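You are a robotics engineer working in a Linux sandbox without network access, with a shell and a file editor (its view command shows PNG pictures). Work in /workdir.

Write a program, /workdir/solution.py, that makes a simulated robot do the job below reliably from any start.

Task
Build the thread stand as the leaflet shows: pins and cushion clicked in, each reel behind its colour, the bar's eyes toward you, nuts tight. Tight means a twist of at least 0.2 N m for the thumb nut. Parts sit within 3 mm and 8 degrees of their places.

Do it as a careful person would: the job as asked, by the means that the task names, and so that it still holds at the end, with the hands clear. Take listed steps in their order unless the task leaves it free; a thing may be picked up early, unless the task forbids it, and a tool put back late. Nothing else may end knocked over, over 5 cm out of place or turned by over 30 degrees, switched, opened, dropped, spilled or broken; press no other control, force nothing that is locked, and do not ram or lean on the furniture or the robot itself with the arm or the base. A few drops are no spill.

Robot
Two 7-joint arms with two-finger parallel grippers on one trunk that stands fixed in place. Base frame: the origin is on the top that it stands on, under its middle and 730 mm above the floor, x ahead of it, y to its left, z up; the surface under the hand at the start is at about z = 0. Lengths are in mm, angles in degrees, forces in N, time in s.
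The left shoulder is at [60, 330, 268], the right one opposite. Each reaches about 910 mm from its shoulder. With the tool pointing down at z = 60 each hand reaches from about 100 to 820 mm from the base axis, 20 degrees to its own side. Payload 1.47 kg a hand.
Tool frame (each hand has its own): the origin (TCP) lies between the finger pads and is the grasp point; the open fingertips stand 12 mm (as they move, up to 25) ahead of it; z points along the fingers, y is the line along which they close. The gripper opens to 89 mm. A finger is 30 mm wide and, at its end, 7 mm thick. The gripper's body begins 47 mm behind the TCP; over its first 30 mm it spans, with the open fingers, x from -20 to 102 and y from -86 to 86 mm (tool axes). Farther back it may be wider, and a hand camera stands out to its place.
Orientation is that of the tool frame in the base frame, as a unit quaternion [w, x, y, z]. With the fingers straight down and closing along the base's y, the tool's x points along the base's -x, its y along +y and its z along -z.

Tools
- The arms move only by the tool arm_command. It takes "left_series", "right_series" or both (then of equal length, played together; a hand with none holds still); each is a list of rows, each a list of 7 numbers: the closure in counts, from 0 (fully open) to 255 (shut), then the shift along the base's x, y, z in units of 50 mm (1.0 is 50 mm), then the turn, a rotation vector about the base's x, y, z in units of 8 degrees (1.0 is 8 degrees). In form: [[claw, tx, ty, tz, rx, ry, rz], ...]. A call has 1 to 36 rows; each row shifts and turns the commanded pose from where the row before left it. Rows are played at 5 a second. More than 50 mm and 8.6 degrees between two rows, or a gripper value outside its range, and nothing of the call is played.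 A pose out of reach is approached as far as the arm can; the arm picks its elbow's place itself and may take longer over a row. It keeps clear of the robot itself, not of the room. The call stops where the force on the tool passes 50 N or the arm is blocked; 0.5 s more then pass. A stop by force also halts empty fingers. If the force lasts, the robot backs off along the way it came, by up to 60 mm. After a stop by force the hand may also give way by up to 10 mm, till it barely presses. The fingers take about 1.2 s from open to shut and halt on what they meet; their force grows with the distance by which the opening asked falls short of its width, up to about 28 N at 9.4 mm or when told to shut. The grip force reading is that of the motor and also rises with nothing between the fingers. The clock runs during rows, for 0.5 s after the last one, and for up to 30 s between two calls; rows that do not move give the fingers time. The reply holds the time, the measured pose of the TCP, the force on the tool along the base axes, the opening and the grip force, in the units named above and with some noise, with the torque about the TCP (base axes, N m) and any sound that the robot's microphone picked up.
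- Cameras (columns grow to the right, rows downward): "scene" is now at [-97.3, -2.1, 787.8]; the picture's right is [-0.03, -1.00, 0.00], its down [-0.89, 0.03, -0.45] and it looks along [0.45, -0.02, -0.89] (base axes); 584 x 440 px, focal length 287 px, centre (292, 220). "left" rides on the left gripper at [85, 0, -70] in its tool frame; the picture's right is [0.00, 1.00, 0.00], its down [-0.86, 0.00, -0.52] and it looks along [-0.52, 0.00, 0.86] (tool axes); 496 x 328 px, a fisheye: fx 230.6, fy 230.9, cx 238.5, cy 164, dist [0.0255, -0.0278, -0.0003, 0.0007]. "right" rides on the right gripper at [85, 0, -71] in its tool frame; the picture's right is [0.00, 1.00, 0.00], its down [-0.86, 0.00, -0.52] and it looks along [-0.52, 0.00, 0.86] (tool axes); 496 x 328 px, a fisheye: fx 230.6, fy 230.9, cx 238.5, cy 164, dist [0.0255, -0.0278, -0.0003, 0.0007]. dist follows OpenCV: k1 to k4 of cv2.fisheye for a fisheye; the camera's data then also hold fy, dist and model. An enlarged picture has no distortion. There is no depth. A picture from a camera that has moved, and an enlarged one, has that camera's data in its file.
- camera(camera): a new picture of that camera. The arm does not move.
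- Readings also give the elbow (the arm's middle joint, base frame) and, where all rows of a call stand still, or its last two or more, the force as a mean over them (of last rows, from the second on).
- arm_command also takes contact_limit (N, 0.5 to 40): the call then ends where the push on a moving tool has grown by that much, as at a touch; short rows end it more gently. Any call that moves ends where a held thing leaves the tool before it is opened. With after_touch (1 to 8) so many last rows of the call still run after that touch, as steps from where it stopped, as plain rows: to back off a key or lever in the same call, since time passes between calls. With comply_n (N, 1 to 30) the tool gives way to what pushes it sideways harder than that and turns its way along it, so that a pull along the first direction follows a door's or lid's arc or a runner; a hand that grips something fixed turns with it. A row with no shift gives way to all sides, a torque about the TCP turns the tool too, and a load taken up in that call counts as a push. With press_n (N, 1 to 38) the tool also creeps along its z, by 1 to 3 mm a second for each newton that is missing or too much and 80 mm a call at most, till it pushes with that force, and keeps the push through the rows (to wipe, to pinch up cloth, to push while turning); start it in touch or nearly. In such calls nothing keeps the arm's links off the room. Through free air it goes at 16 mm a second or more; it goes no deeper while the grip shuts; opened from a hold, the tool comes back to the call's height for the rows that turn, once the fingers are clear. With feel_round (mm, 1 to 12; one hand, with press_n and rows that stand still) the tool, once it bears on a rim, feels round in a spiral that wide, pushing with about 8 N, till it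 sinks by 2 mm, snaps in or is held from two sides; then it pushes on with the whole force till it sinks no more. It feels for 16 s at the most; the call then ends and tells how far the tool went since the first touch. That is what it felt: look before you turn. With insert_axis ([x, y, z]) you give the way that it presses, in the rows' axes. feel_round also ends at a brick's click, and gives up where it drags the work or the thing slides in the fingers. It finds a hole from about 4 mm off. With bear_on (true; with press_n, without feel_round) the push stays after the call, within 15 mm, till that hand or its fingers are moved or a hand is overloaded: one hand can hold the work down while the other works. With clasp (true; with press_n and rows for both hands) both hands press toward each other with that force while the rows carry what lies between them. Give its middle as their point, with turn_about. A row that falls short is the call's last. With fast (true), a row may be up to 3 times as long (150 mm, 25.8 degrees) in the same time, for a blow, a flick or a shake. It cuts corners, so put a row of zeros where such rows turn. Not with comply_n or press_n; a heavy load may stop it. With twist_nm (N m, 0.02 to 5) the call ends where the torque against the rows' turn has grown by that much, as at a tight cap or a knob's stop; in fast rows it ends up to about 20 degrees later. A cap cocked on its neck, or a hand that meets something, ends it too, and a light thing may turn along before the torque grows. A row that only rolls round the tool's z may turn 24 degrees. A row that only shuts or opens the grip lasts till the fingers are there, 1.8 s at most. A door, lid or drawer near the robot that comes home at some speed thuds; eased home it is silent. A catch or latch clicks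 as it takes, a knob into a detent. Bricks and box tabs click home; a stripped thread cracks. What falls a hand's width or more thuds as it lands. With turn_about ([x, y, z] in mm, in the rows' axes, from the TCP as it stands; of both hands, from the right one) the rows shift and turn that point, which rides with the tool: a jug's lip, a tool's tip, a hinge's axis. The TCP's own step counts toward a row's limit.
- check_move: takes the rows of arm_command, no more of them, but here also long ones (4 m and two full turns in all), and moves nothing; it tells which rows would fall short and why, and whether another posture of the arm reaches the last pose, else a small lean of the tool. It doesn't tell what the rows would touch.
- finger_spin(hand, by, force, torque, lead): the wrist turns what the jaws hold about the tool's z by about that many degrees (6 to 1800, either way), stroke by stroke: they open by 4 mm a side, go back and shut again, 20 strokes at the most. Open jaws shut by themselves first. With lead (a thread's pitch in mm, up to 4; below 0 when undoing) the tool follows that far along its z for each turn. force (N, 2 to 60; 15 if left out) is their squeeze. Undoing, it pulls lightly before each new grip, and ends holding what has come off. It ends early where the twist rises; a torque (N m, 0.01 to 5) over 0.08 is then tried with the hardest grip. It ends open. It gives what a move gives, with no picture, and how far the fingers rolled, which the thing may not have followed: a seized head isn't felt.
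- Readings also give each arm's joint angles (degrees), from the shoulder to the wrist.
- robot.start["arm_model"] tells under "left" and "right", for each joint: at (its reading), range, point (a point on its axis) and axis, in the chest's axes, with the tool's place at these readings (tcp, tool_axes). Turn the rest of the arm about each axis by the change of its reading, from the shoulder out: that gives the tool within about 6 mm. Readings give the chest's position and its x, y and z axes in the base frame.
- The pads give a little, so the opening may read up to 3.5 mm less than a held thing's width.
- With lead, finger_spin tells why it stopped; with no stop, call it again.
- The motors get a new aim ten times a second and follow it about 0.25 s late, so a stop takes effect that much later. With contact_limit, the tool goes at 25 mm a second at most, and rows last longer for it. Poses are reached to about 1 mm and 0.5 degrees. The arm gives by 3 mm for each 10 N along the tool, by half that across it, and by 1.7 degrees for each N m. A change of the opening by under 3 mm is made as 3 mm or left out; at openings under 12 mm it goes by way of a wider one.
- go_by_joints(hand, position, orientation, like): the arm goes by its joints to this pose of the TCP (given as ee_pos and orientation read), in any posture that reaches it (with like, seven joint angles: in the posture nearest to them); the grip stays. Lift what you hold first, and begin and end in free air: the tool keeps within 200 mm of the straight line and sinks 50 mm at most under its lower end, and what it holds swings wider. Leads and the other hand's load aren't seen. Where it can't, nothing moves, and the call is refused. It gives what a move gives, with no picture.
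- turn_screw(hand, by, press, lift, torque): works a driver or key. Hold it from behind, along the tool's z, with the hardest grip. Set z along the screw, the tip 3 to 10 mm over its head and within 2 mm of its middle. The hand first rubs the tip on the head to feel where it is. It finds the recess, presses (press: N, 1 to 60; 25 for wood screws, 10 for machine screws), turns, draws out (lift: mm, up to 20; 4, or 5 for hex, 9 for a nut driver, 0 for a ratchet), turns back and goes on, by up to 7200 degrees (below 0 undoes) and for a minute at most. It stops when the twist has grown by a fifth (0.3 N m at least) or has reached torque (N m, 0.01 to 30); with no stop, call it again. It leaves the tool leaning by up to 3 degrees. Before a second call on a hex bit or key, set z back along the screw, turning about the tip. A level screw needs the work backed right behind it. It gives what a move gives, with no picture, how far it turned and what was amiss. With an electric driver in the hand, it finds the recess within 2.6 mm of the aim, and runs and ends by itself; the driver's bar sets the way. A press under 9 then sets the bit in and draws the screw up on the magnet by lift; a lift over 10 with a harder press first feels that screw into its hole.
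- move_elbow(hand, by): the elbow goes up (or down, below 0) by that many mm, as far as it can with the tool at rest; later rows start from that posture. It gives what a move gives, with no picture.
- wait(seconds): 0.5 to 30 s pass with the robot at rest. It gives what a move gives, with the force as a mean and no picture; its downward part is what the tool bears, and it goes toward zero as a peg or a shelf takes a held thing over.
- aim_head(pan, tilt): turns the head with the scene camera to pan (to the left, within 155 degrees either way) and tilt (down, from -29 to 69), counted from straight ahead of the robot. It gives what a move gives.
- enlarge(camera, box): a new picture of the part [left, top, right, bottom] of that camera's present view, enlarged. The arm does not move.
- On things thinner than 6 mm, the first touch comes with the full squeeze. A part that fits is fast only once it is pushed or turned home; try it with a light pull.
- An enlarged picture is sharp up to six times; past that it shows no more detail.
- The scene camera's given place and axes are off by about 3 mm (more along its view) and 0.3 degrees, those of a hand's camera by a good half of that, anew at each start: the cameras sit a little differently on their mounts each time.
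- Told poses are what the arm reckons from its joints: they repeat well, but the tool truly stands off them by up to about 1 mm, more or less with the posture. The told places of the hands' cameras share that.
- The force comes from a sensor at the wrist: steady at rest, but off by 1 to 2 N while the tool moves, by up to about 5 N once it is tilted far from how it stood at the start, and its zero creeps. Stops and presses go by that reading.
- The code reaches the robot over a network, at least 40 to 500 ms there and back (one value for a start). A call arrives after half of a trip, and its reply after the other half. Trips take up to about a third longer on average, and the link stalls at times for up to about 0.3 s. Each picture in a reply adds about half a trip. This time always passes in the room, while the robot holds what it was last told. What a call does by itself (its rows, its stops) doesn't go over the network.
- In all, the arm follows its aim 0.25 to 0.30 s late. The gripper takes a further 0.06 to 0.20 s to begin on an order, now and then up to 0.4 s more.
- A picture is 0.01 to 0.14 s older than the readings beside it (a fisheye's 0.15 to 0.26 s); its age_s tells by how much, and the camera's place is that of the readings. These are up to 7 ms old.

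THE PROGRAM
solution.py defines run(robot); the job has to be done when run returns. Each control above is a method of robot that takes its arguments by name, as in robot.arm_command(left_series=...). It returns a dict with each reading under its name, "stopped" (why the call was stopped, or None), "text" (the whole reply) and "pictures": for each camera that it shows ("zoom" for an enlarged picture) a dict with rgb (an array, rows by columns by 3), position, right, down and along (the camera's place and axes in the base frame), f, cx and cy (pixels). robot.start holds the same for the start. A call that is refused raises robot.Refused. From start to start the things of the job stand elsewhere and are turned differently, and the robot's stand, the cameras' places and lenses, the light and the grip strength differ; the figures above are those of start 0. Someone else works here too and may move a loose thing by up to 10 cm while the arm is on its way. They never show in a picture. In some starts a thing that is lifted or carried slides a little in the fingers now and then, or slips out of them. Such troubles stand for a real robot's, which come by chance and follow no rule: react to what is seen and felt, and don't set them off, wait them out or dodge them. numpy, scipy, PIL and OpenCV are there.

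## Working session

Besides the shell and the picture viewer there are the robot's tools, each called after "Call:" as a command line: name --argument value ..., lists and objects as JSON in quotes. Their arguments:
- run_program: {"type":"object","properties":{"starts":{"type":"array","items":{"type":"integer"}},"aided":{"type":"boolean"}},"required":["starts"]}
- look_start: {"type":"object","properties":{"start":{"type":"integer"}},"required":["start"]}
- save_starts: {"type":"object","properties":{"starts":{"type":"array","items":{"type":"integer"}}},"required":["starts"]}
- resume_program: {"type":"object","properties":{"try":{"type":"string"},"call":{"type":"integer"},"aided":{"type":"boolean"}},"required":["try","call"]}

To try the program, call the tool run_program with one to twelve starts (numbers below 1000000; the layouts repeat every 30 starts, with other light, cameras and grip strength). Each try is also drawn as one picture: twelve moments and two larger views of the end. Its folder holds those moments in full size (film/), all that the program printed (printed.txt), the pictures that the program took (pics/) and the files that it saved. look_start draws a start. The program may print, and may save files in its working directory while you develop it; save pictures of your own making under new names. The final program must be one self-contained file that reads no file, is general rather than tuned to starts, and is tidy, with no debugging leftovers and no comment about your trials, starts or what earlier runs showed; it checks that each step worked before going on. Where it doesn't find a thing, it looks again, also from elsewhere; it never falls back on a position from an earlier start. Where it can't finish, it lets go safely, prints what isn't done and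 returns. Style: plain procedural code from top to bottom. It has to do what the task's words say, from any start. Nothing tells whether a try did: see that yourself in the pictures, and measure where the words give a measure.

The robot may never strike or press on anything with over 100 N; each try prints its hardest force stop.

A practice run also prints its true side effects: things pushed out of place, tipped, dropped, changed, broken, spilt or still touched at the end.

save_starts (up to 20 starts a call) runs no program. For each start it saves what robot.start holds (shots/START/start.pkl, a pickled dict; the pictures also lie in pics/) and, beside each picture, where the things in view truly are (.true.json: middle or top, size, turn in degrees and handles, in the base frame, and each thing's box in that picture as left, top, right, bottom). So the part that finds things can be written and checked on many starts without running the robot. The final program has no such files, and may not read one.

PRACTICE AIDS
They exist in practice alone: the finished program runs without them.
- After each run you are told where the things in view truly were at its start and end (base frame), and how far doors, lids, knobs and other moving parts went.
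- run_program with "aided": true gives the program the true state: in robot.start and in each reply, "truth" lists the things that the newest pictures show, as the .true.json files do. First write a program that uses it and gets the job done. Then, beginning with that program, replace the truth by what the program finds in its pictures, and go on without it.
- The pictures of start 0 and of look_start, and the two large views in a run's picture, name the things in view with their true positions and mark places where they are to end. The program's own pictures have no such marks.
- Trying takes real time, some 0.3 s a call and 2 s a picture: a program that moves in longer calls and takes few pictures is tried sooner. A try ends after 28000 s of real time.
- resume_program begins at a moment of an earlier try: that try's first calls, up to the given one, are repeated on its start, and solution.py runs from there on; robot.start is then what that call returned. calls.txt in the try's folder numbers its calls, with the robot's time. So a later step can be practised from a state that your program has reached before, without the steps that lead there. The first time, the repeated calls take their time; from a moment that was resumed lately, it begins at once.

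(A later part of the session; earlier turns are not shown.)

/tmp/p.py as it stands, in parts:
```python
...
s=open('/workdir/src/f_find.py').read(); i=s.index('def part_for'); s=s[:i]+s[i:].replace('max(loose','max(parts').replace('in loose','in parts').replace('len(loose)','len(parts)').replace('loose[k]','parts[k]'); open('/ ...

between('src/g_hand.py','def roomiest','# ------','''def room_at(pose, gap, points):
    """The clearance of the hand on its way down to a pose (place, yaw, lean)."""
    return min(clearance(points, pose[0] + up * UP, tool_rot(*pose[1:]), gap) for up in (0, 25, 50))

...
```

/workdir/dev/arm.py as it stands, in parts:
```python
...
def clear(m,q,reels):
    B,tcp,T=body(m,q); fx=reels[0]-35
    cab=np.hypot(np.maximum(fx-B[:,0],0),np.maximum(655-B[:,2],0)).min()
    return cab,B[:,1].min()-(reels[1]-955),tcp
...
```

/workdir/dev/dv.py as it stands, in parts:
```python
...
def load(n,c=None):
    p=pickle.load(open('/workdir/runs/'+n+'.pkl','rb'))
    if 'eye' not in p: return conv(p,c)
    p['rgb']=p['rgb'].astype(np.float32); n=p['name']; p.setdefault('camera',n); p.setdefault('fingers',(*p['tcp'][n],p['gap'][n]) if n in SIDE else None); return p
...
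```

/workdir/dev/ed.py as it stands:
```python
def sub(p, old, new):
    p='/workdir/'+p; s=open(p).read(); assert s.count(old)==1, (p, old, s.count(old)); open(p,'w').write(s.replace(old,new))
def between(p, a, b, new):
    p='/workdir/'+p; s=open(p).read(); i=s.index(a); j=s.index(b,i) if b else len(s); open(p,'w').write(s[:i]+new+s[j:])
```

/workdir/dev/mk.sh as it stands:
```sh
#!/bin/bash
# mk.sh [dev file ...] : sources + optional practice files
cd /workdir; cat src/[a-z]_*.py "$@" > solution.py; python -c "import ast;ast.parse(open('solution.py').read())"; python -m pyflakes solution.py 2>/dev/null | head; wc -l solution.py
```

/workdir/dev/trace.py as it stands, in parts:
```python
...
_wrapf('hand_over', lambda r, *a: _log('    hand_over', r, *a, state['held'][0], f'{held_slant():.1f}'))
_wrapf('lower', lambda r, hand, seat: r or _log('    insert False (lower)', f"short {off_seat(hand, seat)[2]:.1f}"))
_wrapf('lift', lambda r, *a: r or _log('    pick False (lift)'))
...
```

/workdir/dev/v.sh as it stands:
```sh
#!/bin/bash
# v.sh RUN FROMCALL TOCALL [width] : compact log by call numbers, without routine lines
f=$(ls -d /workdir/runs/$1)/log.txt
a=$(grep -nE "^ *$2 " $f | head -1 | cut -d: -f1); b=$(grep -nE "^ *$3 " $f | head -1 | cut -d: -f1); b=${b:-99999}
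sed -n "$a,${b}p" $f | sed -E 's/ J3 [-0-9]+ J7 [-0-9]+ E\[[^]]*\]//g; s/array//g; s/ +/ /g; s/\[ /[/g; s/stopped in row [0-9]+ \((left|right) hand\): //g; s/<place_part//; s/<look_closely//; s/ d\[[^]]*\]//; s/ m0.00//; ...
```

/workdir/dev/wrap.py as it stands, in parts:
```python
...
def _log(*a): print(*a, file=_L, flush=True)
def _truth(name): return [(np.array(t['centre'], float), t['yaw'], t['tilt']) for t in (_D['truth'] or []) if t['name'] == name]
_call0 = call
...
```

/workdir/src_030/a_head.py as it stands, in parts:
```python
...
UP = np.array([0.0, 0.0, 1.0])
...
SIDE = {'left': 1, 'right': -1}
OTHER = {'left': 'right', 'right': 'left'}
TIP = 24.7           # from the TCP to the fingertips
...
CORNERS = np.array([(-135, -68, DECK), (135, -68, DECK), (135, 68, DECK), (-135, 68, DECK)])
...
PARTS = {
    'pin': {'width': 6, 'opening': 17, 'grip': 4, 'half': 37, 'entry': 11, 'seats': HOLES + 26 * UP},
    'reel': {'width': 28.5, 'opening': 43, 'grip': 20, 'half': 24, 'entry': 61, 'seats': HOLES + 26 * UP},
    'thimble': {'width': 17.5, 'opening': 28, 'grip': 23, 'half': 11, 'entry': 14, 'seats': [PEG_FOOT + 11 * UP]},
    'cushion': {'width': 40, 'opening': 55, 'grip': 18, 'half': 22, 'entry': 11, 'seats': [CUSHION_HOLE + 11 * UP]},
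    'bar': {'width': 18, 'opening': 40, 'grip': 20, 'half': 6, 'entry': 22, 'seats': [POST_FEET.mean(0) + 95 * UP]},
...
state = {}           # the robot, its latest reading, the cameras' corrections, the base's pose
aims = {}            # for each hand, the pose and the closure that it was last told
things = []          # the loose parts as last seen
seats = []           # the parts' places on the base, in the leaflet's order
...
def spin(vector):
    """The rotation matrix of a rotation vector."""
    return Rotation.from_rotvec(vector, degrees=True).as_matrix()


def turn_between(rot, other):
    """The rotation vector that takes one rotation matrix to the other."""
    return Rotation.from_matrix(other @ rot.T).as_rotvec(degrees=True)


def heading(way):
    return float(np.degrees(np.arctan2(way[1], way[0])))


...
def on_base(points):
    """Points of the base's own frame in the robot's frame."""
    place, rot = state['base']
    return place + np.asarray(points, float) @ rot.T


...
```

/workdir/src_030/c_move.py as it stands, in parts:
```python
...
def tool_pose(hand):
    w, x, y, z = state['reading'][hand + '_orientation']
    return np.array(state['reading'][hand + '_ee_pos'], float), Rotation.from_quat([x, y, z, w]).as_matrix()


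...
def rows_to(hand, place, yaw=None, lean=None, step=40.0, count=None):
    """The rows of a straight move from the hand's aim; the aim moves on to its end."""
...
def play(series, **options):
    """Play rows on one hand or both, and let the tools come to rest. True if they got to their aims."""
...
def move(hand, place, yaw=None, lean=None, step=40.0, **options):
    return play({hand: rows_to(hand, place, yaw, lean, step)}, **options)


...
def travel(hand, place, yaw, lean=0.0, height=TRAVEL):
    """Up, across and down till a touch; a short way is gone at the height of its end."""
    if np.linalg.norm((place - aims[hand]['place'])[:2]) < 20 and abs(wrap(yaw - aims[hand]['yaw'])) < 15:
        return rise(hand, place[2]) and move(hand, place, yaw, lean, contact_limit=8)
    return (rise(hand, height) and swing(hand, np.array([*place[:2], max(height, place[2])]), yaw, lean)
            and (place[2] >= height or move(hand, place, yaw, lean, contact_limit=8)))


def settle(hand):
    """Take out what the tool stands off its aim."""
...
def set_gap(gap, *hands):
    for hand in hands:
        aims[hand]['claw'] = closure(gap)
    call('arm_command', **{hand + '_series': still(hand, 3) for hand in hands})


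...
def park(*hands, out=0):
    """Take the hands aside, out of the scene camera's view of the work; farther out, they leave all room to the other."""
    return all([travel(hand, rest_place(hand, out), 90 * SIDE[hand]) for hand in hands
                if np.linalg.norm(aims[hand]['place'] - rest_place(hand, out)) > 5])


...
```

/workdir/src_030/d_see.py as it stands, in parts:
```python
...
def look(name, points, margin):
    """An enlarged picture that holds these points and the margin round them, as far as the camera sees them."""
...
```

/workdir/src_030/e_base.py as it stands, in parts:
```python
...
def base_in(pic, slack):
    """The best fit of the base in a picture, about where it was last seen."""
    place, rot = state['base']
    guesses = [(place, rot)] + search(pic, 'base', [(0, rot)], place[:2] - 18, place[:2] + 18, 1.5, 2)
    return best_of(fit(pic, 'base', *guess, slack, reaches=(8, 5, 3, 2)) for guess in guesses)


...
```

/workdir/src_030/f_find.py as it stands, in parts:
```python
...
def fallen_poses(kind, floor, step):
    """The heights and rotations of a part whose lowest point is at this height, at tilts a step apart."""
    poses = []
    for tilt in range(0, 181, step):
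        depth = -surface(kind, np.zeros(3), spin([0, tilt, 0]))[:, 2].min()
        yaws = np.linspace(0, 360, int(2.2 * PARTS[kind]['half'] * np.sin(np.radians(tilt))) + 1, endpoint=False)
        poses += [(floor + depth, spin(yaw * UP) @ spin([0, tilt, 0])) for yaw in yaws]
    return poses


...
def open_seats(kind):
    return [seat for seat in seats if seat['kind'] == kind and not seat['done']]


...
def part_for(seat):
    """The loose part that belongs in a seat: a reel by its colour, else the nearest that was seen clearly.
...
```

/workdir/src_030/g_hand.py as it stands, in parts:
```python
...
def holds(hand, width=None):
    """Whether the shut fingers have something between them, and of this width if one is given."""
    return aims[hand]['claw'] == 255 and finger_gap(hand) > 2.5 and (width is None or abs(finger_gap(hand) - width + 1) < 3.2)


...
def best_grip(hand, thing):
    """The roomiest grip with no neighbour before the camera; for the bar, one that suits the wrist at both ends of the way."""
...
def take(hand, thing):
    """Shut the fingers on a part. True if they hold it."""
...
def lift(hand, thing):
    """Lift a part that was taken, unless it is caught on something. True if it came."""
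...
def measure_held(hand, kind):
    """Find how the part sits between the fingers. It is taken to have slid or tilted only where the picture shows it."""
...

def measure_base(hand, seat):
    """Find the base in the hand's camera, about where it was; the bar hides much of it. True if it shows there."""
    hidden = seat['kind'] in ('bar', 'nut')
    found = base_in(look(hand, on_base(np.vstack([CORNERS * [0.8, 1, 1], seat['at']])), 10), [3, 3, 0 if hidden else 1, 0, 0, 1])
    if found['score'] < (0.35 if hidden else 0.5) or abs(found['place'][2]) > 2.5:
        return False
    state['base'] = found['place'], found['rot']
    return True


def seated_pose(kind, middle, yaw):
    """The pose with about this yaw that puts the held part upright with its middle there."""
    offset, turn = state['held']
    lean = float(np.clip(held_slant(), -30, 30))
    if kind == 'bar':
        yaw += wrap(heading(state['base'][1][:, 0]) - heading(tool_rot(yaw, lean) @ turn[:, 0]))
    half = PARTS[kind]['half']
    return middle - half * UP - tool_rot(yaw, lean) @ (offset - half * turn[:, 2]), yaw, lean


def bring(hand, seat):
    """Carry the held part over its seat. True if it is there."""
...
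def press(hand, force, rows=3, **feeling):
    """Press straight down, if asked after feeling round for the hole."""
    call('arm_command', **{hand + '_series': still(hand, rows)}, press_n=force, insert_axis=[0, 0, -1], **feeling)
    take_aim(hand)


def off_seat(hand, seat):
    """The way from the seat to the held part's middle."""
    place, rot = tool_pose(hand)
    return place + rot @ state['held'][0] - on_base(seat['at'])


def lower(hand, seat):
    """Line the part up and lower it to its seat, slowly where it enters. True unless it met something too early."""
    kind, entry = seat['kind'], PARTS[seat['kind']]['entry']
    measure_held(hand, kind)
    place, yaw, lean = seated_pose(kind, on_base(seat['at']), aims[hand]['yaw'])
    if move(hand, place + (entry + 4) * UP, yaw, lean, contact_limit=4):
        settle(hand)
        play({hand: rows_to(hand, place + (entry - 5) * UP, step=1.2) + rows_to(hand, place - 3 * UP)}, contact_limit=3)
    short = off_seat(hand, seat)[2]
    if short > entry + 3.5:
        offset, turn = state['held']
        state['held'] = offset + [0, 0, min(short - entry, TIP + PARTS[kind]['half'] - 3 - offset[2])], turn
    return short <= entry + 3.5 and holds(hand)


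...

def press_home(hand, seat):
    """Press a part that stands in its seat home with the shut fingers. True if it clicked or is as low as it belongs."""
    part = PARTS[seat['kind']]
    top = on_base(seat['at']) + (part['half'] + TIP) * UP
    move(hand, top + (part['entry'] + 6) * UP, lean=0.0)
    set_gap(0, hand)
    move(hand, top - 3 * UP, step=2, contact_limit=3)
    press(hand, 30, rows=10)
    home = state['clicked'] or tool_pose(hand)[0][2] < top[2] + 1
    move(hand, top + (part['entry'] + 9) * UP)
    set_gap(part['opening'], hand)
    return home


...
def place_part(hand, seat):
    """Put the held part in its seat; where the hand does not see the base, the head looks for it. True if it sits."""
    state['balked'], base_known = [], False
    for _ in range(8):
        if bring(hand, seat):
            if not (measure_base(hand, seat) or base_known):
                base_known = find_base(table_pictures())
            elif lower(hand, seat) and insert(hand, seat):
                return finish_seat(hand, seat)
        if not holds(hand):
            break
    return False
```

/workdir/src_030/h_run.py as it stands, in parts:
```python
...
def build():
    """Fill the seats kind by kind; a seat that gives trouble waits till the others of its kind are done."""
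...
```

```bash
cd /workdir; grep -n "state0\|state{" dev/*.py | cut -c1-200; cat dev/e31.py | head -40; cat dev/ed.py
```

```text
dev/t62.py:19:    s,a,th,se,_,_=pickle.load(open(f"/workdir/runs/{c['run']}/state{c['state']:04d}.pkl",'rb'))
dev/trace.py:42:    _pk.dump(({k: v for k, v in state.items() if k not in ('robot', 'reading', 'first tiles', 'first things')} | {'first things': [dict(t, views=[]) for t in state['first things']]}, a


def _run0(robot):
    state.update(robot=robot, reading=robot.start, clicked=False, spots=[], touched=set())
    for hand in SIDE:
        aims[hand] = {'claw': 0.0}; take_aim(hand)
    unfold_arms()
    for giver, slant, y0 in (('right', 180, 168), ('right', -180, 120), ('left', 180, 0), ('left', -180, -144), ('right', 90, 168), ('left', -90, 20), ('right', 200, -144), ('right', -160, -144)):
        _log('##', giver, slant); taker = OTHER[giver]
        park(taker, out=90)
        swing(giver, np.array([371, 358 * SIDE[giver], 205.]), y0)
        yaw = np.copysign(90, slant) * SIDE[giver]
        giving, taking = tool_rot(yaw, slant / 2), tool_rot(yaw, -slant / 2)
        if travel(giver, MEETING - 29 * giving[:, 2], yaw, slant / 2) and swing(taker, MEETING - 100 * taking[:, 2], yaw, -slant / 2):
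            _log('aim', aims[giver]['yaw'], aims[giver]['lean'], aims[taker]['yaw'], aims[taker]['lean'])
            move(taker, MEETING - 45 * taking[:, 2])
            move(giver, aims[giver]['place'] - 70 * giving[:, 2])
        park(giver, out=90)
        travel(taker, np.array([300, 50 * SIDE[taker], 205.]), 90 * SIDE[taker])
        park(taker)
def sub(p, old, new):
    p='/workdir/'+p; s=open(p).read(); assert s.count(old)==1, (p, old, s.count(old)); open(p,'w').write(s.replace(old,new))
def between(p, a, b, new):
    p='/workdir/'+p; s=open(p).read(); i=s.index(a); j=s.index(b,i) if b else len(s); open(p,'w').write(s[:i]+new+s[j:])
```

```bash
cd /workdir; cat > dev/res.py <<'E'


# ---- practice: go on from a saved moment
def _restore(robot, path):
    s, a, th, se, _D['n'], _D['pics'] = _pk.load(open(path, 'rb'))
    state.clear(); state.update(s); state.update(robot=robot, reading=robot.start)
    aims.update(a); things[:] = th; seats[:] = se
    state.pop('first things', None)
    state['first things'] = s['first things']; state['first tiles'] = []
E
cat > dev/e32.py <<'E'


def _run0(robot):
    _restore(robot, '/workdir/runs/030_start49/state0425.pkl')
    seat = open_seats('bar')[0]; thing = part_for(seat); hand = 'right'
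    park('left', out=90)
    b0 = state['base']
    for h, gap, flip, z in (('right', 40, 0, 70), ('right', 88, 0, 70), ('right', 88, 0, 45), ('right', 88, 0, 95), ('right', 88, 180, 70), ('left', 88, 0, 70), ('left', 88, 180, 70)):
        park(OTHER[h], out=90)
        yaw = best_grip('right', thing)[1] + heading(state['base'][1][:, 0]) - heading(thing['rot'][:, 0]) + flip
        set_gap(gap, h)
        _log('##', h, gap, flip, z)
        if travel(h, on_base(seat['at']) + z * UP, yaw): measure_base(h, seat)
        if (gap, flip, z, h) == (88, 0, 70, 'right'): b1 = state['base']
        state['base'] = b0
    park('left', out=90)
    state['base'] = b1
    take(hand, thing); lift(hand, thing); state['balked'] = []
    bring(hand, seat)
    for dx, dy, dyaw in ((0, 0, 0), (0, 1.2, 0), (0, -1.2, 0), (0, 2, 0), (0, -2, 0), (1.2, 0, 0), (-1.2, 0, 0), (0, 1.2, 0.6), (0, -1.2, 0.6)):
        _log('##', dx, dy, dyaw)
        state['base'] = b1[0] + b1[1] @ [dx, dy, 0], spin(dyaw * UP) @ b1[1]
        state['base'] = state['base'][0] + (b1[1] - state['base'][1]) @ seat['at'], state['base'][1]
        lower(hand, seat)
        _log('    short', off_seat(hand, seat)[2].round(1))
        measure_held(hand, 'bar')
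        place, yaw, lean = seated_pose('bar', on_base(seat['at']), aims[hand]['yaw'])
        move(hand, place + 26 * UP, yaw, lean, contact_limit=8)
        move(hand, place + 50 * UP)
        measure_base(hand, seat)
E
dev/mk.sh dev/wrap.py dev/trace.py dev/res.py dev/e32.py
```

```text
1544 solution.py
```

Call:
resume_program --try "030_start49" --call 425 --aided true

```text
start 49: the program ran to its end; ended at 1059 s after 114 calls; force stops 0; side effects: reel bar is still touched; picture: runs/031_start49/film.png
truly, at the start (base frame, mm): thread stand base middle [315.0, -9.0, 64.0], turned 169.0 degrees; cotton reel middle [325.0, 173.0, 30.0], turned 0.0 degrees; cotton reel middle [265.0, 237.0, 30.0], turned 0.0 degrees; cotton reel middle [385.0, 173.0, 30.0], turned 0.0 degrees; cotton reel middle [265.0, 173.0, 30.0], turned 0.0 degrees; cotton reel middle [385.0, 237.0, 30.0], turned 0.0 degrees; cotton reel middle [325.0, 237.0, 30.0], turned 0.0 degrees; thimble middle [339.0, -438.0, 9.0], turned -173.0 degrees; guide bar middle [355.0, -270.0, 20.0], turned 0.0 degrees; reel pin middle [250.0, -315.0, 45.0], turned 0.0 degrees; reel pin middle [250.0, -360.0, 45.0], turned 0.0 degrees; reel pin middle [285.0, -315.0, 45.0], turned 0.0 degrees; reel pin middle [285.0, -360.0, 45.0], turned 0.0 degrees; reel pin middle [320.0, -315.0, 45.0], turned 0.0 degrees; reel pin middle [320.0, -360.0, 45.0], turned 0.0 degrees; pin cushion middle [369.0, -338.0, 30.0], turned 0.0 degrees
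truly, at the end (base frame, mm): thread stand base middle [281.0, -51.0, 64.0], turned -92.0 degrees; cotton reel middle [255.0, 58.0, 43.0], turned -108.0 degrees; cotton reel middle [254.0, 15.0, 43.0], turned -52.0 degrees; cotton reel middle [252.0, -29.0, 43.0], turned -53.0 degrees; cotton reel middle [251.0, -72.0, 43.0], turned -67.0 degrees; cotton reel middle [249.0, -115.0, 43.0], turned -84.0 degrees; cotton reel middle [249.0, -158.0, 43.0], turned 67.0 degrees; thimble middle [322.0, -98.0, 27.0], turned -105.0 degrees; guide bar middle [318.0, -51.0, 162.0], turned -91.0 degrees; reel pin middle [255.0, 58.0, 42.0], turned 151.0 degrees; reel pin middle [254.0, 15.0, 42.0], turned -11.0 degrees; reel pin middle [252.0, -28.0, 42.0], turned 2.0 degrees; reel pin middle [251.0, -71.0, 42.0], turned 36.0 degrees; reel pin middle [248.0, -157.0, 42.0], turned 64.0 degrees; reel pin middle [249.0, -114.0, 42.0], turned 90.0 degrees; pin cushion middle [325.0, -12.0, 27.0], turned 44.0 degrees
```

```bash
cd /workdir; dev/v.sh 031_start49 426 999 200 | grep -vE "arm (park|travel|set_gap|_run0)" | sed -E 's/T \[.*//'
```

```text
## right 40 0 70
428 go_ travel | r [323.7 -51.2 204.8] y88 g39.6 F[-0.1 0. -0.1] 
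 base_in base [281.9 -50.1 -0.1] tilt 0.0 yaw -91.9 sc 0.68 
## right 88 0 70
 base_in base [281.8 -50.2 0. ] tilt 0.0 yaw -91.9 sc 0.68 
## right 88 0 45
 base_in base [282. -50.4 -0.1] tilt 0.0 yaw -91.9 sc 0.67 
## right 88 0 95
 base_in base [281.8 -50.3 -0.1] tilt 0.0 yaw -91.9 sc 0.68 
## right 88 180 70
442 go_ travel | r [323.5 -51.2 205.1] y-92 g88.0 F[-0.2 -0.1 0. ] 
 base_in base [281.6 -51. 0. ] tilt 0.0 yaw -91.7 sc 0.62 
## left 88 0 70
448 go_ travel | l [324.7 -50.4 204.7] y88 g88.4 F[0.1 0. 0. ] 
 base_in base [280.4 -50.8 -0.1] tilt 0.0 yaw -91.9 sc 0.62 
## left 88 180 70
453 go_ travel | l [323.7 -51.9 204.6] y-92 g88.4 F[0.1 0.1 -0.2] 
 base_in base [281.6 -50.8 0. ] tilt 0.0 yaw -91.8 sc 0.66 
 near bar [354.3 -265.9 18.7] tilt 1.9 yaw 0.0 sc 0.76 [0.28, 0.49] was [353.9 -266.7 20. ] 0.70 tilt 0 T (([354, -270, 20]), 0.0, 0)
462 arm take | r [353.7 -266.1 58.9] y-180 g40.5 F[-0.2 0. -0.1] 
464 arm take | r [354. -265.4 39.1] y-180 g40.5 F[-0.1 -0.2 -0.1] 
466 arm lift | r [354.7 -265.5 53.2] y-180 g18.0 F[0. -0.1 -0.6] 
## 0 0 0
 held True bar off [0.7 0.2 20.3] tilt 0.5 lean 0.4 sc 0.69 Toff [0.6 4.1 19.2] Ttilt 0
471 arm lower | r [324.2 -51. 157.5] y88 g18.0 F[-0.4 -0.2 -0.4] 
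473 arm lower | r [324.5 -50.8 151.1] y88 g18.0 F[-0.4 -0.1 -0.4] touch 
 short 19.8
 held True bar off [0.8 0.2 20.1] tilt 0.7 lean 0.7 sc 0.66 Toff [0.1 4.4 19.1] Ttilt 1
475 arm | r [324.6 -50.6 157.4] y87 g18.0 F[-0.2 -0.1 -0.4] 
476 arm | r [323.9 -50.6 181.6] y87 g18.0 F[-0.3 -0.1 -0.5] 
 base_in base [282.3 -50.1 0. ] tilt 0.0 yaw -91.7 sc 0.38 
## 0 1.2 0
 held True bar off [0.8 0.1 20.2] tilt 0.8 lean 0.7 sc 0.66 Toff [0.3 3.9 19.6] Ttilt 1
479 arm lower | r [325.3 -50.7 157.8] y87 g18.0 F[-0.3 -0.1 -0.2] 
481 arm lower | r [326. -50. 152.4] y88 g18.0 F[-0.1 -0.1 0.8] touch 
 short 21.2
 held True bar off [0.7 0.2 20.2] tilt 0.9 lean 0.5 sc 0.65 Toff [-0. 4.1 19.4] Ttilt 0
483 arm | r [324.7 -51.3 156.8] y88 g18.0 F[-0.2 -0.2 -0.5] 
484 arm | r [324.5 -51.3 181.3] y88 g18.0 F[-0.3 0. -0.4] 
 base_in base [282.4 -50. 0. ] tilt 0.0 yaw -91.7 sc 0.45 
## 0 -1.2 0
 held True bar off [0.8 0.1 20.2] tilt 0.9 lean 0.9 sc 0.66 Toff [0.5 4.4 19.3] Ttilt 1
487 arm lower | r [322.2 -51.2 157.5] y88 g18.0 F[-0.1 -0.2 -0.5] 
489 arm lower | r [322.7 -50.4 152.4] y88 g18.0 F[-0.3 -0.5 -0.4] touch 
 short 21.2
 held True bar off [0.9 0.1 20.2] tilt 0.9 lean 1.1 sc 0.66 Toff [0.4 3.7 19.4] Ttilt 1
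491 arm | r [322.9 -50.4 157.6] y88 g18.0 F[-0.2 -0.4 -0.4] 
492 arm | r [323. -50.7 181.1] y88 g18.0 F[-0.2 -0.1 -0.4] 
 base_in base [282.1 -50.3 0. ] tilt 0.0 yaw -91.8 sc 0.46 
## 0 2 0
 held True bar off [0.8 0.1 20.2] tilt 0.9 lean 0.9 sc 0.66 Toff [0.1 4. 19.1] Ttilt 1
495 arm lower | r [326.5 -50.9 157.9] y88 g18.0 F[-0.1 -0.2 -0.2] 
496 arm lower | r [326.7 -50.3 152. ] y88 g18.0 F[-0.5 -0.5 0.5] touch 
 short 20.8
 held True bar off [0.8 0.2 20.2] tilt 1.0 lean 0.4 sc 0.65 Toff [0.7 4.6 19. ] Ttilt 0
498 arm | r [325.5 -51.3 157.6] y88 g18.0 F[-0.3 -0.2 -0.4] 
499 arm | r [325.6 -51.2 181.2] y88 g18.0 F[-0.2 -0.1 -0.3] 
 base_in base [282.3 -50.4 0. ] tilt 0.0 yaw -91.6 sc 0.34 
 base_in None
## 0 -2 0
 held True bar off [0.8 0.1 20.3] tilt 1.0 lean 1.0 sc 0.67 Toff [0.4 3.6 19.2] Ttilt 1
502 arm lower | r [321.2 -51.2 157.1] y88 g18.0 F[-0.2 -0.3 -0.3] 
505 arm lower | r [322.7 -50.6 142.7] y88 g18.0 F[-0.1 -0.1 -0.2] touch 
 short 11.5
 held True bar off [0.9 0.1 19.9] tilt 1.2 lean 0.9 sc 0.65 Toff [0.2 3.7 18.7] Ttilt 0
507 arm | r [321.4 -50.5 156.9] y87 g18.0 F[-0.3 -0.4 -0.3] 
508 arm | r [321.6 -50.4 180.7] y87 g18.0 F[-0.2 -0.3 -0.3] 
 base_in base [282.4 -50.4 0. ] tilt 0.0 yaw -91.8 sc 0.43 
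## 1.2 0 0
 held True bar off [0.9 0.1 20. ] tilt 1.3 lean 1.2 sc 0.65 Toff [0.5 4.6 18.7] Ttilt 0
511 arm lower | r [323.4 -51.2 157.2] y87 g18.0 F[-0.3 -0.2 -0.4] 
513 arm lower | r [324.3 -51.6 130.9] y88 g18.0 F[-0.3 -0.3 0. ] touch 
 short -0.1
 held True bar off [0.9 0.2 20.1] tilt 1.3 lean 1.4 sc 0.56 Toff [0.1 4.3 18.9] Ttilt 0
515 arm | r [324.2 -51.3 156.8] y88 g18.0 F[-0.4 -0.3 -0.4] 
516 arm | r [324.2 -51.4 181.3] y88 g18.0 F[-0.3 -0.2 -0.2] 
 base_in base [282.3 -50. 0. ] tilt 0.0 yaw -91.5 sc 0.40 
## -1.2 0 0
 held True bar off [0.9 0.1 20. ] tilt 1.5 lean 1.3 sc 0.65 Toff [0.3 4.2 19.3] Ttilt 0
519 arm lower | r [323.6 -48.7 156.7] y88 g18.0 F[-0.4 -0.3 -0.1] 
520 arm lower | r [324.8 -48.2 152.2] y88 g18.0 F[-0.3 0. 0.9] touch 
 short 21.2
 held True bar off [0.9 0.1 20. ] tilt 1.6 lean 1.1 sc 0.64 Toff [0.5 3.8 19.2] Ttilt 0
522 arm | r [323.3 -49.7 156.7] y88 g18.0 F[-0.5 -0.3 -0.4] 
523 arm | r [323.8 -49.6 180.8] y88 g18.0 F[-0.3 -0.1 -0.3] 
 base_in base [282.4 -50. 0. ] tilt 0.0 yaw -91.7 sc 0.49 
## 0 1.2 0.6
 held True bar off [0.8 0.1 20.1] tilt 1.7 lean 1.6 sc 0.66 Toff [-0. 4.8 18.8] Ttilt 1
526 arm lower | r [325.3 -51.5 156.9] y88 g18.0 F[-0.4 -0.1 -0.3] 
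528 arm lower | r [324.7 -50.2 149. ] y88 g18.0 F[-0.4 -0.3 -0.3] touch 
 short 17.9
 held True bar off [0.5 0.2 20.9] tilt 1.1 lean 1.9 sc 0.66 Toff [0.3 3.7 19. ] Ttilt 2
530 arm | r [325.4 -50.5 158.1] y89 g18.0 F[-0.4 0. -0.5] 
531 arm | r [325.2 -50.2 181.9] y89 g18.0 F[-0.2 0. -0.2] 
 base_in base [282.2 -50.3 0. ] tilt 0.0 yaw -91.7 sc 0.35 
 base_in None
## 0 -1.2 0.6
 held True bar off [0.6 0.2 20.5] tilt 0.9 lean 1.1 sc 0.67 Toff [0.6 4.2 18.9] Ttilt 1
534 arm lower | r [323.5 -50.4 157.2] y89 g18.0 F[-0.3 -0.1 -0.2] 
535 arm lower | r [323.1 -50.6 142.3] y89 g18.0 F[0. -0.2 -0.2] touch 
 short 10.8
 held True bar off [0.9 0.2 19.7] tilt 1.0 lean 0.6 sc 0.66 Toff [0.3 4.1 18.3] Ttilt 0
537 arm | r [323.4 -50.6 157.4] y89 g18.0 F[-0.4 0. -0.4] 
538 arm | r [322.5 -50.3 181. ] y89 g18.0 F[-0.3 -0.1 -0.5] 
 base_in base [282.3 -49.9 0. ] tilt 0.0 yaw -91.6 sc 0.48 
real 208.74499940872192 cpu 22.548061711
```

```bash
cd /workdir; python - <<'E'
exec(open('dev/ed.py').read())
between('src/g_hand.py','def measure_base(','def seated_pose(','''def measure_base(hand, seat):
    """Find the base in the hand's camera, about where it was. True if it shows there.

    The held bar hides both posts, so what that picture tells is averaged with what was known.
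    """
    hidden = seat['kind'] in ('bar', 'nut')
    found = base_in(look(hand, on_base(np.vstack([CORNERS * [0.8, 1, 1], seat['at']])), 10), [3, 3, 0 if hidden else 1, 0, 0, 1])
    if found['score'] < (0.33 if hidden else 0.5) or abs(found['place'][2]) > 2.5:
        return False
    place, rot = state['base']
    share = 0.5 if seat['kind'] == 'bar' and np.linalg.norm(found['place'] - place) < 3 else 1
    state['base'] = place + share * (found['place'] - place), spin(share * turn_between(rot, found['rot'])) @ rot
    return True


''')
between('src/g_hand.py','def lower(','def press_home(','''def lower(hand, seat, nudge):
    """Line the part up and lower it to its seat, slowly where it enters. True unless it met something too early."""
    kind, entry = seat['kind'], PARTS[seat['kind']]['entry']
    measure_held(hand, kind)
    place, yaw, lean = seated_pose(kind, on_base(seat['at']) + nudge, aims[hand]['yaw'])
    if move(hand, place + (entry + 4) * UP, yaw, lean, contact_limit=4):
        settle(hand)
        play({hand: rows_to(hand, place + (entry - 5) * UP, step=1.2) + rows_to(hand, place - 3 * UP)}, contact_limit=3)
    short = off_seat(hand, seat)[2]
    if short > entry + 3.5:
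        offset, turn = state['held']
        state['held'] = offset + [0, 0, min(short - entry, TIP + PARTS[kind]['half'] - 3 - offset[2])], turn
    return short <= entry + (-6 if kind == 'bar' else 3.5) and holds(hand)


def insert(hand, seat):
    """Press the part into its seat; one that should click and does not is set straight and pressed again. True if it is in."""
    kind, entry = seat['kind'], PARTS[seat['kind']]['entry']
    if kind not in ('pin', 'cushion'):
        if off_seat(hand, seat)[2] > (entry - 2.2 if kind == 'nut' else 2.5):
            press(hand, 10, feel_round=4)
        return off_seat(hand, seat)[2] < (3.5 if kind == 'bar' else entry - 2.2)
    straight = aims[hand]['place']
    press(hand, 28, feel_round=4)
    if state['clicked'] or not measure_held(hand, kind):
        return state['clicked']
    off, tilt = off_seat(hand, seat), tool_pose(hand)[1] @ state['held'][1]
    if off[2] > 6 or np.linalg.norm(off[:2]) > 4 or tilt[2, 2] < np.cos(np.radians(7)):
        return False
    move(hand, [*straight[:2], aims[hand]['place'][2]], step=1)
    press(hand, 30, rows=10)
    return True


def enter(hand, seat):
    """Get the part into its seat. The bar would cock if it were pressed on a post's tip: it is tried lightly at spots in a spiral."""
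    nudges = [0.85 * np.sqrt(k) * spin(137.5 * k * UP)[0] for k in range(10 if seat['kind'] == 'bar' else 1)]
    return any(holds(hand) and lower(hand, seat, nudge) and insert(hand, seat) for nudge in nudges)


''')
sub('src/g_hand.py','elif lower(hand, seat) and insert(hand, seat):','elif enter(hand, seat):')
sub('dev/trace.py',"lambda r, hand, seat: r or _log('    insert False (lower)'","lambda r, hand, seat, n: r or _log('    insert False (lower)'")
E
dev/v.sh 030_start37 96 120 200; echo; dev/v.sh 030_start37 349 407 200
```

```text
 98 arm take | r [200.3 -261.7 49.7] y-102 g16.7 F[-0.2 -0.1 -0.1] 
100 arm lift | r [200.4 -262.1 63.6] y-102 g6.1 F[-0.1 -0.1 -0.6] 
 base_in base [240.7 3.7 0.5] tilt 0.0 yaw -87.7 sc 0.78 T [(([240, 3, 64]), -88.0, 0)]
 held True pin off [-0.1 -0. 3.9] tilt -22.8 lean -22.7 sc 0.67 Toff [-0.9 -0.4 6.3] Ttilt 0
106 arm lower | r [205.2 109.8 61.4] y-18 g6.1 F[0.1 0. -0.2] 
107 arm lower | r [205.2 109.9 57.8] y-18 g6.1 F[-0.1 -0.3 0.3] touch 
108 arm press<insert | r [205.2 110.4 57.1] y-18 g5.4 F[0. -2. 6.1] ['went: [-0.2, 0.0, -0.8]']
 held True pin off [-3.2 -0.1 5.2] tilt -34.0 lean -23.1 sc 0.62 Toff [-1.2 -0.5 5. ] Ttilt 1
 insert False pin short 11.2 click False
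111 arm travel<bring | r [203.5 111.9 82.6] y-21 g5.4 F[0.1 -0.2 -0.1] ['right hand out of reach, approached as far as the arm can: row 2 (row 2: the arm would meet the other arm; short by 1.0 mm and 
 base_in base [240.5 4. 0.1] tilt 0.0 yaw -87.6 sc 0.76 T [(([240, 3, 64]), -88.0, 0)]
 held True pin off [-0.3 0.2 3. ] tilt -22.7 lean -30.0 sc 0.74 Toff [-1.9 -0.5 5. ] Ttilt 4
114 arm lower | r [203.9 111.8 58.3] y-21 g5.4 F[0. -0.3 -0.2] 
117 arm lower | r [204.5 110.8 56.5] y-24 g5.4 F[-0.3 0.1 0.6] touch 
118 arm press<insert | r [203.6 111.7 45.7] y-24 g5.4 F[-0.4 -0.4 1. ] SANK ['went: [-0.3, 0.6, -7.4]', 'heard: snap']
 insert True pin short 0.9 click True

 part_in True reel [213.4 -105.3 42.9] tilt 0.0 yaw -88.2 sc 0.88 d [0.2 -0.1 0.8] T (([214, -105, 43]), -60.0, 0)
=== fill True reel [107.5 -30. 42. ] call 349
 SEEN thimble [([454.0, 270.0, 12.0], 90, np.float64(0.58))] T [([364.0, -340.0, 17.0], 13.0, 0)]
 pick False thimble
 SEEN thimble [([369.0, -341.0, 13.0], 0, np.float64(0.47))] T [([364.0, -340.0, 17.0], 13.0, 0)]
 near thimble [363.6 -339.8 16.5] sc 0.81 [0.24, 0.32] was [368.8 -341.1 13. ] 0.60 tilt 0 T (([364, -340, 17]), 13.0, 0)
391 arm take | r [363.5 -339.7 63. ] y168 g27.9 F[0.3 0. 0.6] 
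393 arm take | r [363.1 -339.2 39.1] y168 g27.9 F[0.2 0.1 0.5] 
395 arm lift | r [362.7 -339.7 53.5] y168 g18.0 F[0.1 0.1 0.3] 
 base_in base [239.7 3.3 -0.3] tilt 0.0 yaw -87.8 sc 0.68 T [(([240, 3, 64]), -88.0, 0)]
 held True thimble off [0.5 0. 22.5] tilt 0.2 lean 0.2 sc 0.87 Toff [0.7 -0.1 21.8] Ttilt 0
401 arm lower | r [282.2 -41.4 67.4] y-138 g18.0 F[0. 0. 0.7] 
404 arm lower | r [283.2 -40.1 49. ] y-138 g18.0 F[0.2 -0.1 0.9] touch 
 insert True thimble short -0.2 click False
```

```bash
cd /workdir; dev/v.sh 030_start47 276 321 170 | head -12; echo; dev/v.sh 030_start58 217 253 170; echo;  dev/v.sh 030_start84 310 341 170; echo; dev/v.sh 030_start72 434 487 170
```

```text
 part_in True reel [295.7 107.1 42.9] tilt 0.0 yaw -88.3 sc 0.91 d [0.6 0.2 0.4] T (([296, 107, 43]), -67.0, 0)
=== fill True reel [-21.5 -30. 42. ] call 276
 near reel [327.9 295. 29.3] sc 0.08 [0.23, 0.39] was [317.6 311.3 29. ] 0.67 tilt 0 T (([399, 331, 30]), 4.0, 0)
 pick False reel
 SEEN reel [([399.0, 331.0, 29.0], 0, np.float64(0.78))] T []
 near reel [398.5 331.6 29.6] sc 0.79 [-0.39, 0.32] was [399.3 330.9 29. ] 0.78 tilt 0 T (([399, 331, 30]), 4.0, 0)
305 arm take | l [397.5 331.2 88.5] y138 g42.8 F[-0.2 0.3 0.5] 
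308 arm take | l [398.6 332. 49.5] y138 g42.8 F[0. 0. 0.4] 
310 arm lift | l [398.9 332. 63.8] y138 g28.8 F[-0.1 0. -0.2] 
 base_in base [325.8 86.3 0.4] tilt 0.0 yaw -88.5 sc 0.85 T [(([326, 87, 64]), -88.0, 0)]
 held True reel off [-0. -0.1 19.9] tilt -0.5 lean -0.2 sc 0.86 Toff [1.3 0.2 19.6] Ttilt 0
316 arm lower | l [296.7 64.4 127.8] y90 g28.8 F[-0.3 0.1 0.2] 

=== fill True pin [107.5 -30. 42. ] call 217
 near reel [387. 344.9 26.3] tilt 149.8 yaw 158.6 sc 0.53 [0.28, 0.48] was [376. 323.4 29. ] 0.79 tilt 0 T (([400, 340, 30]), 1.0, 0)
 near reel [399.6 341.3 29.6] sc 0.47 [0.3, 0.47] was [387. 344.9 26.3] 0.79 tilt 150 T (([400, 340, 30]), 1.0, 0)
 near reel [400. 341.8 29.5] tilt 180.0 yaw 0.0 sc 0.63 [0.83, 0.6] was [399.6 341.3 29.6] 0.79 tilt 0 T (([400, 340, 30]), 1.0, 0)
230 arm take | l [399.9 341.4 99.4] y144 g43.1 F[0.3 0.3 0. ] 
231 arm take | l [399.8 341.3 60.5] y144 g43.1 F[0.1 0.1 -0.2] 
233 arm lift | l [399.7 341.6 74.2] y144 g28.8 F[0.1 0.1 -0.3] 
237 go_ hand_over<set_right | r [330.3 -90.3 264.6] y90 g42.9 F[0.8 0.7 -0.1] 
238 arm hand_over | r [329.5 -57. 265.6] y90 g42.9 F[0.9 0.7 -0.3] 
239 arm hand_over | r [330.1 -20.9 265.6] y90 g42.9 F[0.7 0.7 -0.3] 
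242 arm hand_over | l [329.3 101.1 264.8] y90 g42.5 F[2.4 1.5 2.2] 
244 arm hand_over | r [330.4 -0.5 205.9] y90 g28.8 F[0.3 0. 0. ] 
 hand_over True left right reel [0.3 0. 21. ] -0.0
 base_in base [325.2 88.4 0.6] tilt 0.0 yaw -88.1 sc 0.82 T [(([325, 89, 64]), -88.0, 0)]
 held True reel off [-1.6 0.2 22.2] tilt -0.4 lean -0.0 sc 0.93 Toff [-0.2 -0. 21.7] Ttilt 180
249 arm lower | r [290.5 195.5 130. ] y-48 g28.8 F[0.2 -0.1 0.3] 
250 arm lower | r [290.3 195.9 64.7] y-48 g28.8 F[0.2 0.1 0.4] touch 
 insert True reel short -0.1 click False

 part_in True reel [238.5 -110.2 42.6] tilt 0.0 yaw -88.8 sc 0.88 d [-0.2 0.2 0.3] T (([239, -110, 43]), -76.0, 0)
=== fill True reel [64.5 -30. 42. ] call 310
 near reel [324.6 236.8 28.9] sc 0.86 [0.19, 0.32] was [325.5 236.7 29. ] 0.77 tilt 0 T (([325, 237, 30]), 0.0, 0)
316 arm take | l [324.4 236.7 87.4] y168 g42.5 F[0.1 0.4 -0.3] 
318 arm take | l [324.3 236.6 49. ] y168 g42.5 F[0.1 0.1 0.1] 
320 arm lift | l [324.9 236.2 62.2] y168 g27.9 F[0. 0.1 -0.3] 
 base_in base [267.6 -45.1 -0.1] tilt 0.0 yaw -88.7 sc 0.68 T [(([267, -45, 64]), -89.0, 0)]
 held True reel off [-0.4 0.2 19.6] tilt -0.1 lean 0.0 sc 0.83 Toff [0.2 0.3 18.5] Ttilt 0
326 arm lower | l [240.6 -152.8 126.1] y114 g26.8 F[0.4 0.1 -0.1] 
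329 arm lower | l [240.6 -154.2 121.9] y114 g26.8 F[0.1 0. 0.5] touch 
330 arm press<insert | l [241.2 -155.8 121.8] y113 g26.8 F[-0.7 0.7 8.8] ['went: [0.7, -0.6, -0.1]']
 insert False reel short 60.4 click False
 base_in base [267. -45. 0] tilt 0.0 yaw -88.7 sc 0.67 T [(([267, -45, 64]), -89.0, 0)]
 held True reel off [-0.4 0.2 19.6] tilt -0.2 lean -0.1 sc 0.83 Toff [0.1 -0.6 18.7] Ttilt 1
335 arm lower | l [238.6 -151.3 121.2] y115 g26.8 F[0.2 -0.3 -0.1] 
338 arm lower | l [240.1 -153.1 62.1] y114 g26.8 F[-0.3 -0.3 0.5] touch 
 insert True reel short 0.5 click False

 part_in True bar [361.8 89.3 110.9] tilt 0.0 yaw -88.6 sc 0.67 d [-0.8 -2.5 0.2] T (([357, 91, 111]), -89.0, 0)
=== fill True bar [0. 42. 111] call 434
 near nut [513.7 -212.2 13.3] sc 0.81 [0.34, 1.11] was [512.6 -210.6 14. ] 0.91 tilt 0 T None
440 arm take | r [513.3 -211.7 55.8] y-126 g40.0 F[-0.6 0.4 0.2] 
441 arm take | r [513.6 -212.3 36.6] y-126 g40.0 F[-1.4 0.3 1.2] touch 
442 arm take | r [513.6 -212. 37.7] y-126 g40.0 F[-0.5 0.3 0.3] 
444 arm lift | r [513.8 -212.1 51.6] y-126 g26.4 F[-0.6 0.2 -0.1] 
 base_in base [319.9 90.2 0. ] tilt 0.0 yaw -88.5 sc 0.48 T [(([320, 90, 64]), -89.0, 0)]
 held True nut off [0.5 0.2 23.8] tilt -0.0 lean -0.1 sc 0.82 Toff [0. 0. 0] Ttilt None
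450 arm lower | r [359.4 204.9 163.3] y-126 g26.4 F[-0.7 0.1 -0.2] 
452 arm lower | r [359.9 206.2 154.1] y-126 g26.4 F[1.1 2.4 -2.7] touch 
 insert True nut short 5.3 click False
453 fin screw_down<finish_seat | r [359.5 205.5 157.7] y74 g40.0 F[-0.7 0.3 0.2] ['fingers rolled: 1060.0', 'strokes: 7']
454 fin screw_down<finish_seat | r [359.9 205.3 158.3] y179 g0.0 F[-1. 0.6 1.4] the grip shut on nothing ['fingers rolled: 669.0', 'strokes: 5']
 SEEN nut [([513.0, -164.0, 14.0], 0, 0.88)] T []
 part_in True nut [358.3 206.4 126.7] tilt 0.0 yaw -88.5 sc 0.86 d [-0.4 -0.2 1.7] T None
 near nut [359.5 205.5 126.2] tilt 0.0 yaw -88.5 sc 0.85 [0.24, 0.97] was [358.3 206.4 126.7] 0.86 tilt 0 T None
481 arm take | l [359.4 205.2 168.7] y168 g38.8 F[0. 0.2 -0.3] 
482 arm take | l [359.4 205.2 146.1] y168 g38.8 F[0.3 0. 0. ] 
 insert True nut short 1.2 click False
484 fin screw_down<finish_seat | l [359.4 206.1 143.4] y17 g38.0 F[-0.2 0.1 -0.1] the twist at the wrist rose to the torque asked for ['fingers rolled: 540.0', 'strokes: 
```

```bash
cd /workdir; python - <<'E'
exec(open('dev/ed.py').read())
sub('src/f_find.py','''at tilts a step apart."""
    poses = []
    for tilt in range(0, 181, step):''','''at tilts a step apart; a reel's ends are alike."""
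    poses = []
    for tilt in range(0, 91 if kind == 'reel' else 181, step):''')
E
cat > dev/e33.py <<'E'


def _run0(robot):
    _restore(robot, '/workdir/runs/030_start49/state0425.pkl')
    build()
    park(*SIDE)
E
dev/mk.sh dev/wrap.py dev/trace.py dev/res.py dev/e33.py
```

```text
1531 solution.py
```

Call:
resume_program --try "030_start49" --call 425 --aided true

```text
start 49: the program ran to its end; ended at 967 s after 47 calls; force stops 0; side effects: none; picture: runs/032_start49/film.png
truly, at the start (base frame, mm): thread stand base middle [315.0, -9.0, 64.0], turned 169.0 degrees; cotton reel middle [325.0, 173.0, 30.0], turned 0.0 degrees; cotton reel middle [265.0, 237.0, 30.0], turned 0.0 degrees; cotton reel middle [385.0, 173.0, 30.0], turned 0.0 degrees; cotton reel middle [265.0, 173.0, 30.0], turned 0.0 degrees; cotton reel middle [385.0, 237.0, 30.0], turned 0.0 degrees; cotton reel middle [325.0, 237.0, 30.0], turned 0.0 degrees; thimble middle [339.0, -438.0, 9.0], turned -173.0 degrees; guide bar middle [355.0, -270.0, 20.0], turned 0.0 degrees; reel pin middle [250.0, -315.0, 45.0], turned 0.0 degrees; reel pin middle [250.0, -360.0, 45.0], turned 0.0 degrees; reel pin middle [285.0, -315.0, 45.0], turned 0.0 degrees; reel pin middle [285.0, -360.0, 45.0], turned 0.0 degrees; reel pin middle [320.0, -315.0, 45.0], turned 0.0 degrees; reel pin middle [320.0, -360.0, 45.0], turned 0.0 degrees; pin cushion middle [369.0, -338.0, 30.0], turned 0.0 degrees
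truly, at the end (base frame, mm): thread stand base middle [281.0, -51.0, 64.0], turned -92.0 degrees; cotton reel middle [255.0, 58.0, 43.0], turned -108.0 degrees; cotton reel middle [254.0, 15.0, 43.0], turned -52.0 degrees; cotton reel middle [252.0, -29.0, 43.0], turned -53.0 degrees; cotton reel middle [251.0, -72.0, 43.0], turned -67.0 degrees; cotton reel middle [249.0, -115.0, 43.0], turned -84.0 degrees; cotton reel middle [249.0, -158.0, 43.0], turned 67.0 degrees; thimble middle [322.0, -98.0, 27.0], turned -105.0 degrees; guide bar middle [319.0, -52.0, 111.0], turned -92.0 degrees; reel pin middle [248.0, -157.0, 42.0], turned 64.0 degrees; pin cushion middle [325.0, -12.0, 27.0], turned 44.0 degrees; thumb nut middle [464.0, -315.0, 14.0], turned 0.0 degrees; thumb nut middle [464.0, -362.0, 14.0], turned 0.0 degrees; pin tray middle [354.0, -320.0, 10.0], turned -90.0 degrees; reel tray middle [325.0, 205.0, 6.0], turned -90.0 degrees; yellow t-shirt middle [285.0, -575.0, 6.0], its own corners (two of the hem, then the upper outer ends) [[119.0, -699.0, 2.0], [451.0, -699.0, 2.0], [354.0, -596.0, 5.0], [216.0, -591.0, 5.0]], the middle of its top edge [285.0, -675.0, 6.0], 51% lying open
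EXC                                                                                                ~^^^^^^^
KeyError: 'yaw'
```

```bash
cd /workdir; sed -i "s/t\['yaw'\], t\['tilt'\]/t.get('yaw'), t.get('tilt', 0)/g" dev/wrap.py; dev/v.sh 032_start49 426 999 200 | sed -E 's/T \[.*//' | head -50
```

```text
 near bar [354.2 -265.7 18.8] tilt 1.9 yaw 0.0 sc 0.76 [0.27, 0.49] was [353.9 -266.7 20. ] 0.70 tilt 0 T (([354, -270, 20]), 0.0, 0)
431 arm take | r [354.3 -264.8 59.3] y-180 g39.6 F[-0.1 0. 0.1] 
433 arm take | r [354.5 -265.9 38.8] y-180 g39.6 F[-0.1 0.1 -0.1] 
435 arm lift | r [354.5 -266. 52.7] y-180 g18.0 F[0.2 0. -0.5] 
 base_in base [282.6 -49.7 0. ] tilt 0.0 yaw -91.6 sc 0.42 
 held True bar off [0.4 0.1 19.9] tilt 0.4 lean 0.4 sc 0.65 Toff [-0.6 3.8 19.3] Ttilt 1
441 arm lower | r [324.1 -50.6 156.4] y88 g18.0 F[0.1 -0.1 -0.2] 
443 arm lower | r [324.6 -50.6 152.3] y88 g18.0 F[0.1 -1.5 0.7] touch 
 insert False (lower) short 21.4
 held True bar off [0.5 0.2 19.8] tilt 0.5 lean 0.3 sc 0.66 Toff [0.4 4.6 19.3] Ttilt 0
445 arm lower | r [323.7 -51.2 157.2] y88 g18.0 F[-0.1 -0.2 -0.4] 
446 arm lower | r [323.6 -51.3 151.9] y88 g18.0 F[-0.2 -0.1 -0.4] touch 
 insert False (lower) short 21.1
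 held True bar off [0.5 0.2 19.8] tilt 0.5 lean 0.5 sc 0.65 Toff [-0.4 3.6 18.9] Ttilt 1
448 arm lower | r [324.7 -49. 156.6] y88 g18.0 F[-0.1 -0.1 -0.3] 
450 arm lower | r [325. -48.7 152.2] y88 g18.0 F[-0.2 -0.7 1.2] touch 
 insert False (lower) short 21.5
 held True bar off [0.5 0.2 19.8] tilt 0.6 lean 0.2 sc 0.65 Toff [0.4 4. 19.2] Ttilt 0
452 arm lower | r [324.7 -52.6 156.1] y88 g18.0 F[-0.3 -0.1 -0.6] 
454 arm lower | r [325.5 -51.1 149.5] y89 g18.0 F[0. -0.2 -0.4] touch 
 insert False (lower) short 18.7
 held True bar off [0. 0.2 20.9] tilt -0.1 lean 1.0 sc 0.67 Toff [-0.3 4.5 18.5] Ttilt 2
456 arm lower | r [323.2 -51.1 157.9] y88 g18.0 F[-0.1 0. -0.5] 
458 arm lower | r [322.4 -51.1 143.7] y88 g18.0 F[0.6 -0.3 -0.5] touch 
459 arm press<insert | r [322.5 -52.9 135.3] y88 g18.0 F[0.5 -0.2 0.9] SANK ['went: [-0.6, -1.8, -6.1]']
 insert True bar short 3.4 click False
 part_in True bar [322.5 -53.1 115. ] tilt 0.0 yaw -91.7 sc 0.49 d [-1.6 -1.9 4. ] T (([319, -52, 117]), -92.0, 3)
 sits False right
463 arm press_home<finish_seat | r [324.6 -51.2 169.5] y88 g40.0 F[-0.3 -0.2 -0.2] 
465 arm press_home<finish_seat | r [324.4 -50.9 141.6] y88 g0.0 F[-0.6 -0.3 0.5] touch 
466 arm press<press_home<finish_seat | r [325.1 -50.6 141.5] y88 g0.0 F[-10.3 -9.8 30.1] 
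467 arm press_home<finish_seat | r [323. -51.4 159.3] y88 g0.0 F[0. 0. -0.2] 
Traceback (most recent call last):
 File "solution.py", line 1471, in run
 try: _run0(robot)
 ~~~~~^^^^^^^
 File "solution.py", line 1530, in _run0
 build()
 ~~~~~^^
 File "solution.py", line 1410, in build
 seat['done'] = fill(seat, attempts)
 ~~~~^^^^^^^^^^^^^^^^
 File "solution.py", line 1485, in _g
 r = f(*a, **k)
 File "solution.py", line 1397, in fill
 if holder and place_part(holder, seat):
 ~~~~~~~~~~^^^^^^^^^^^^^^
 File "solution.py", line 1370, in place_part
 return finish_seat(hand, seat)
 File "solution.py", line 1359, in finish_seat
```

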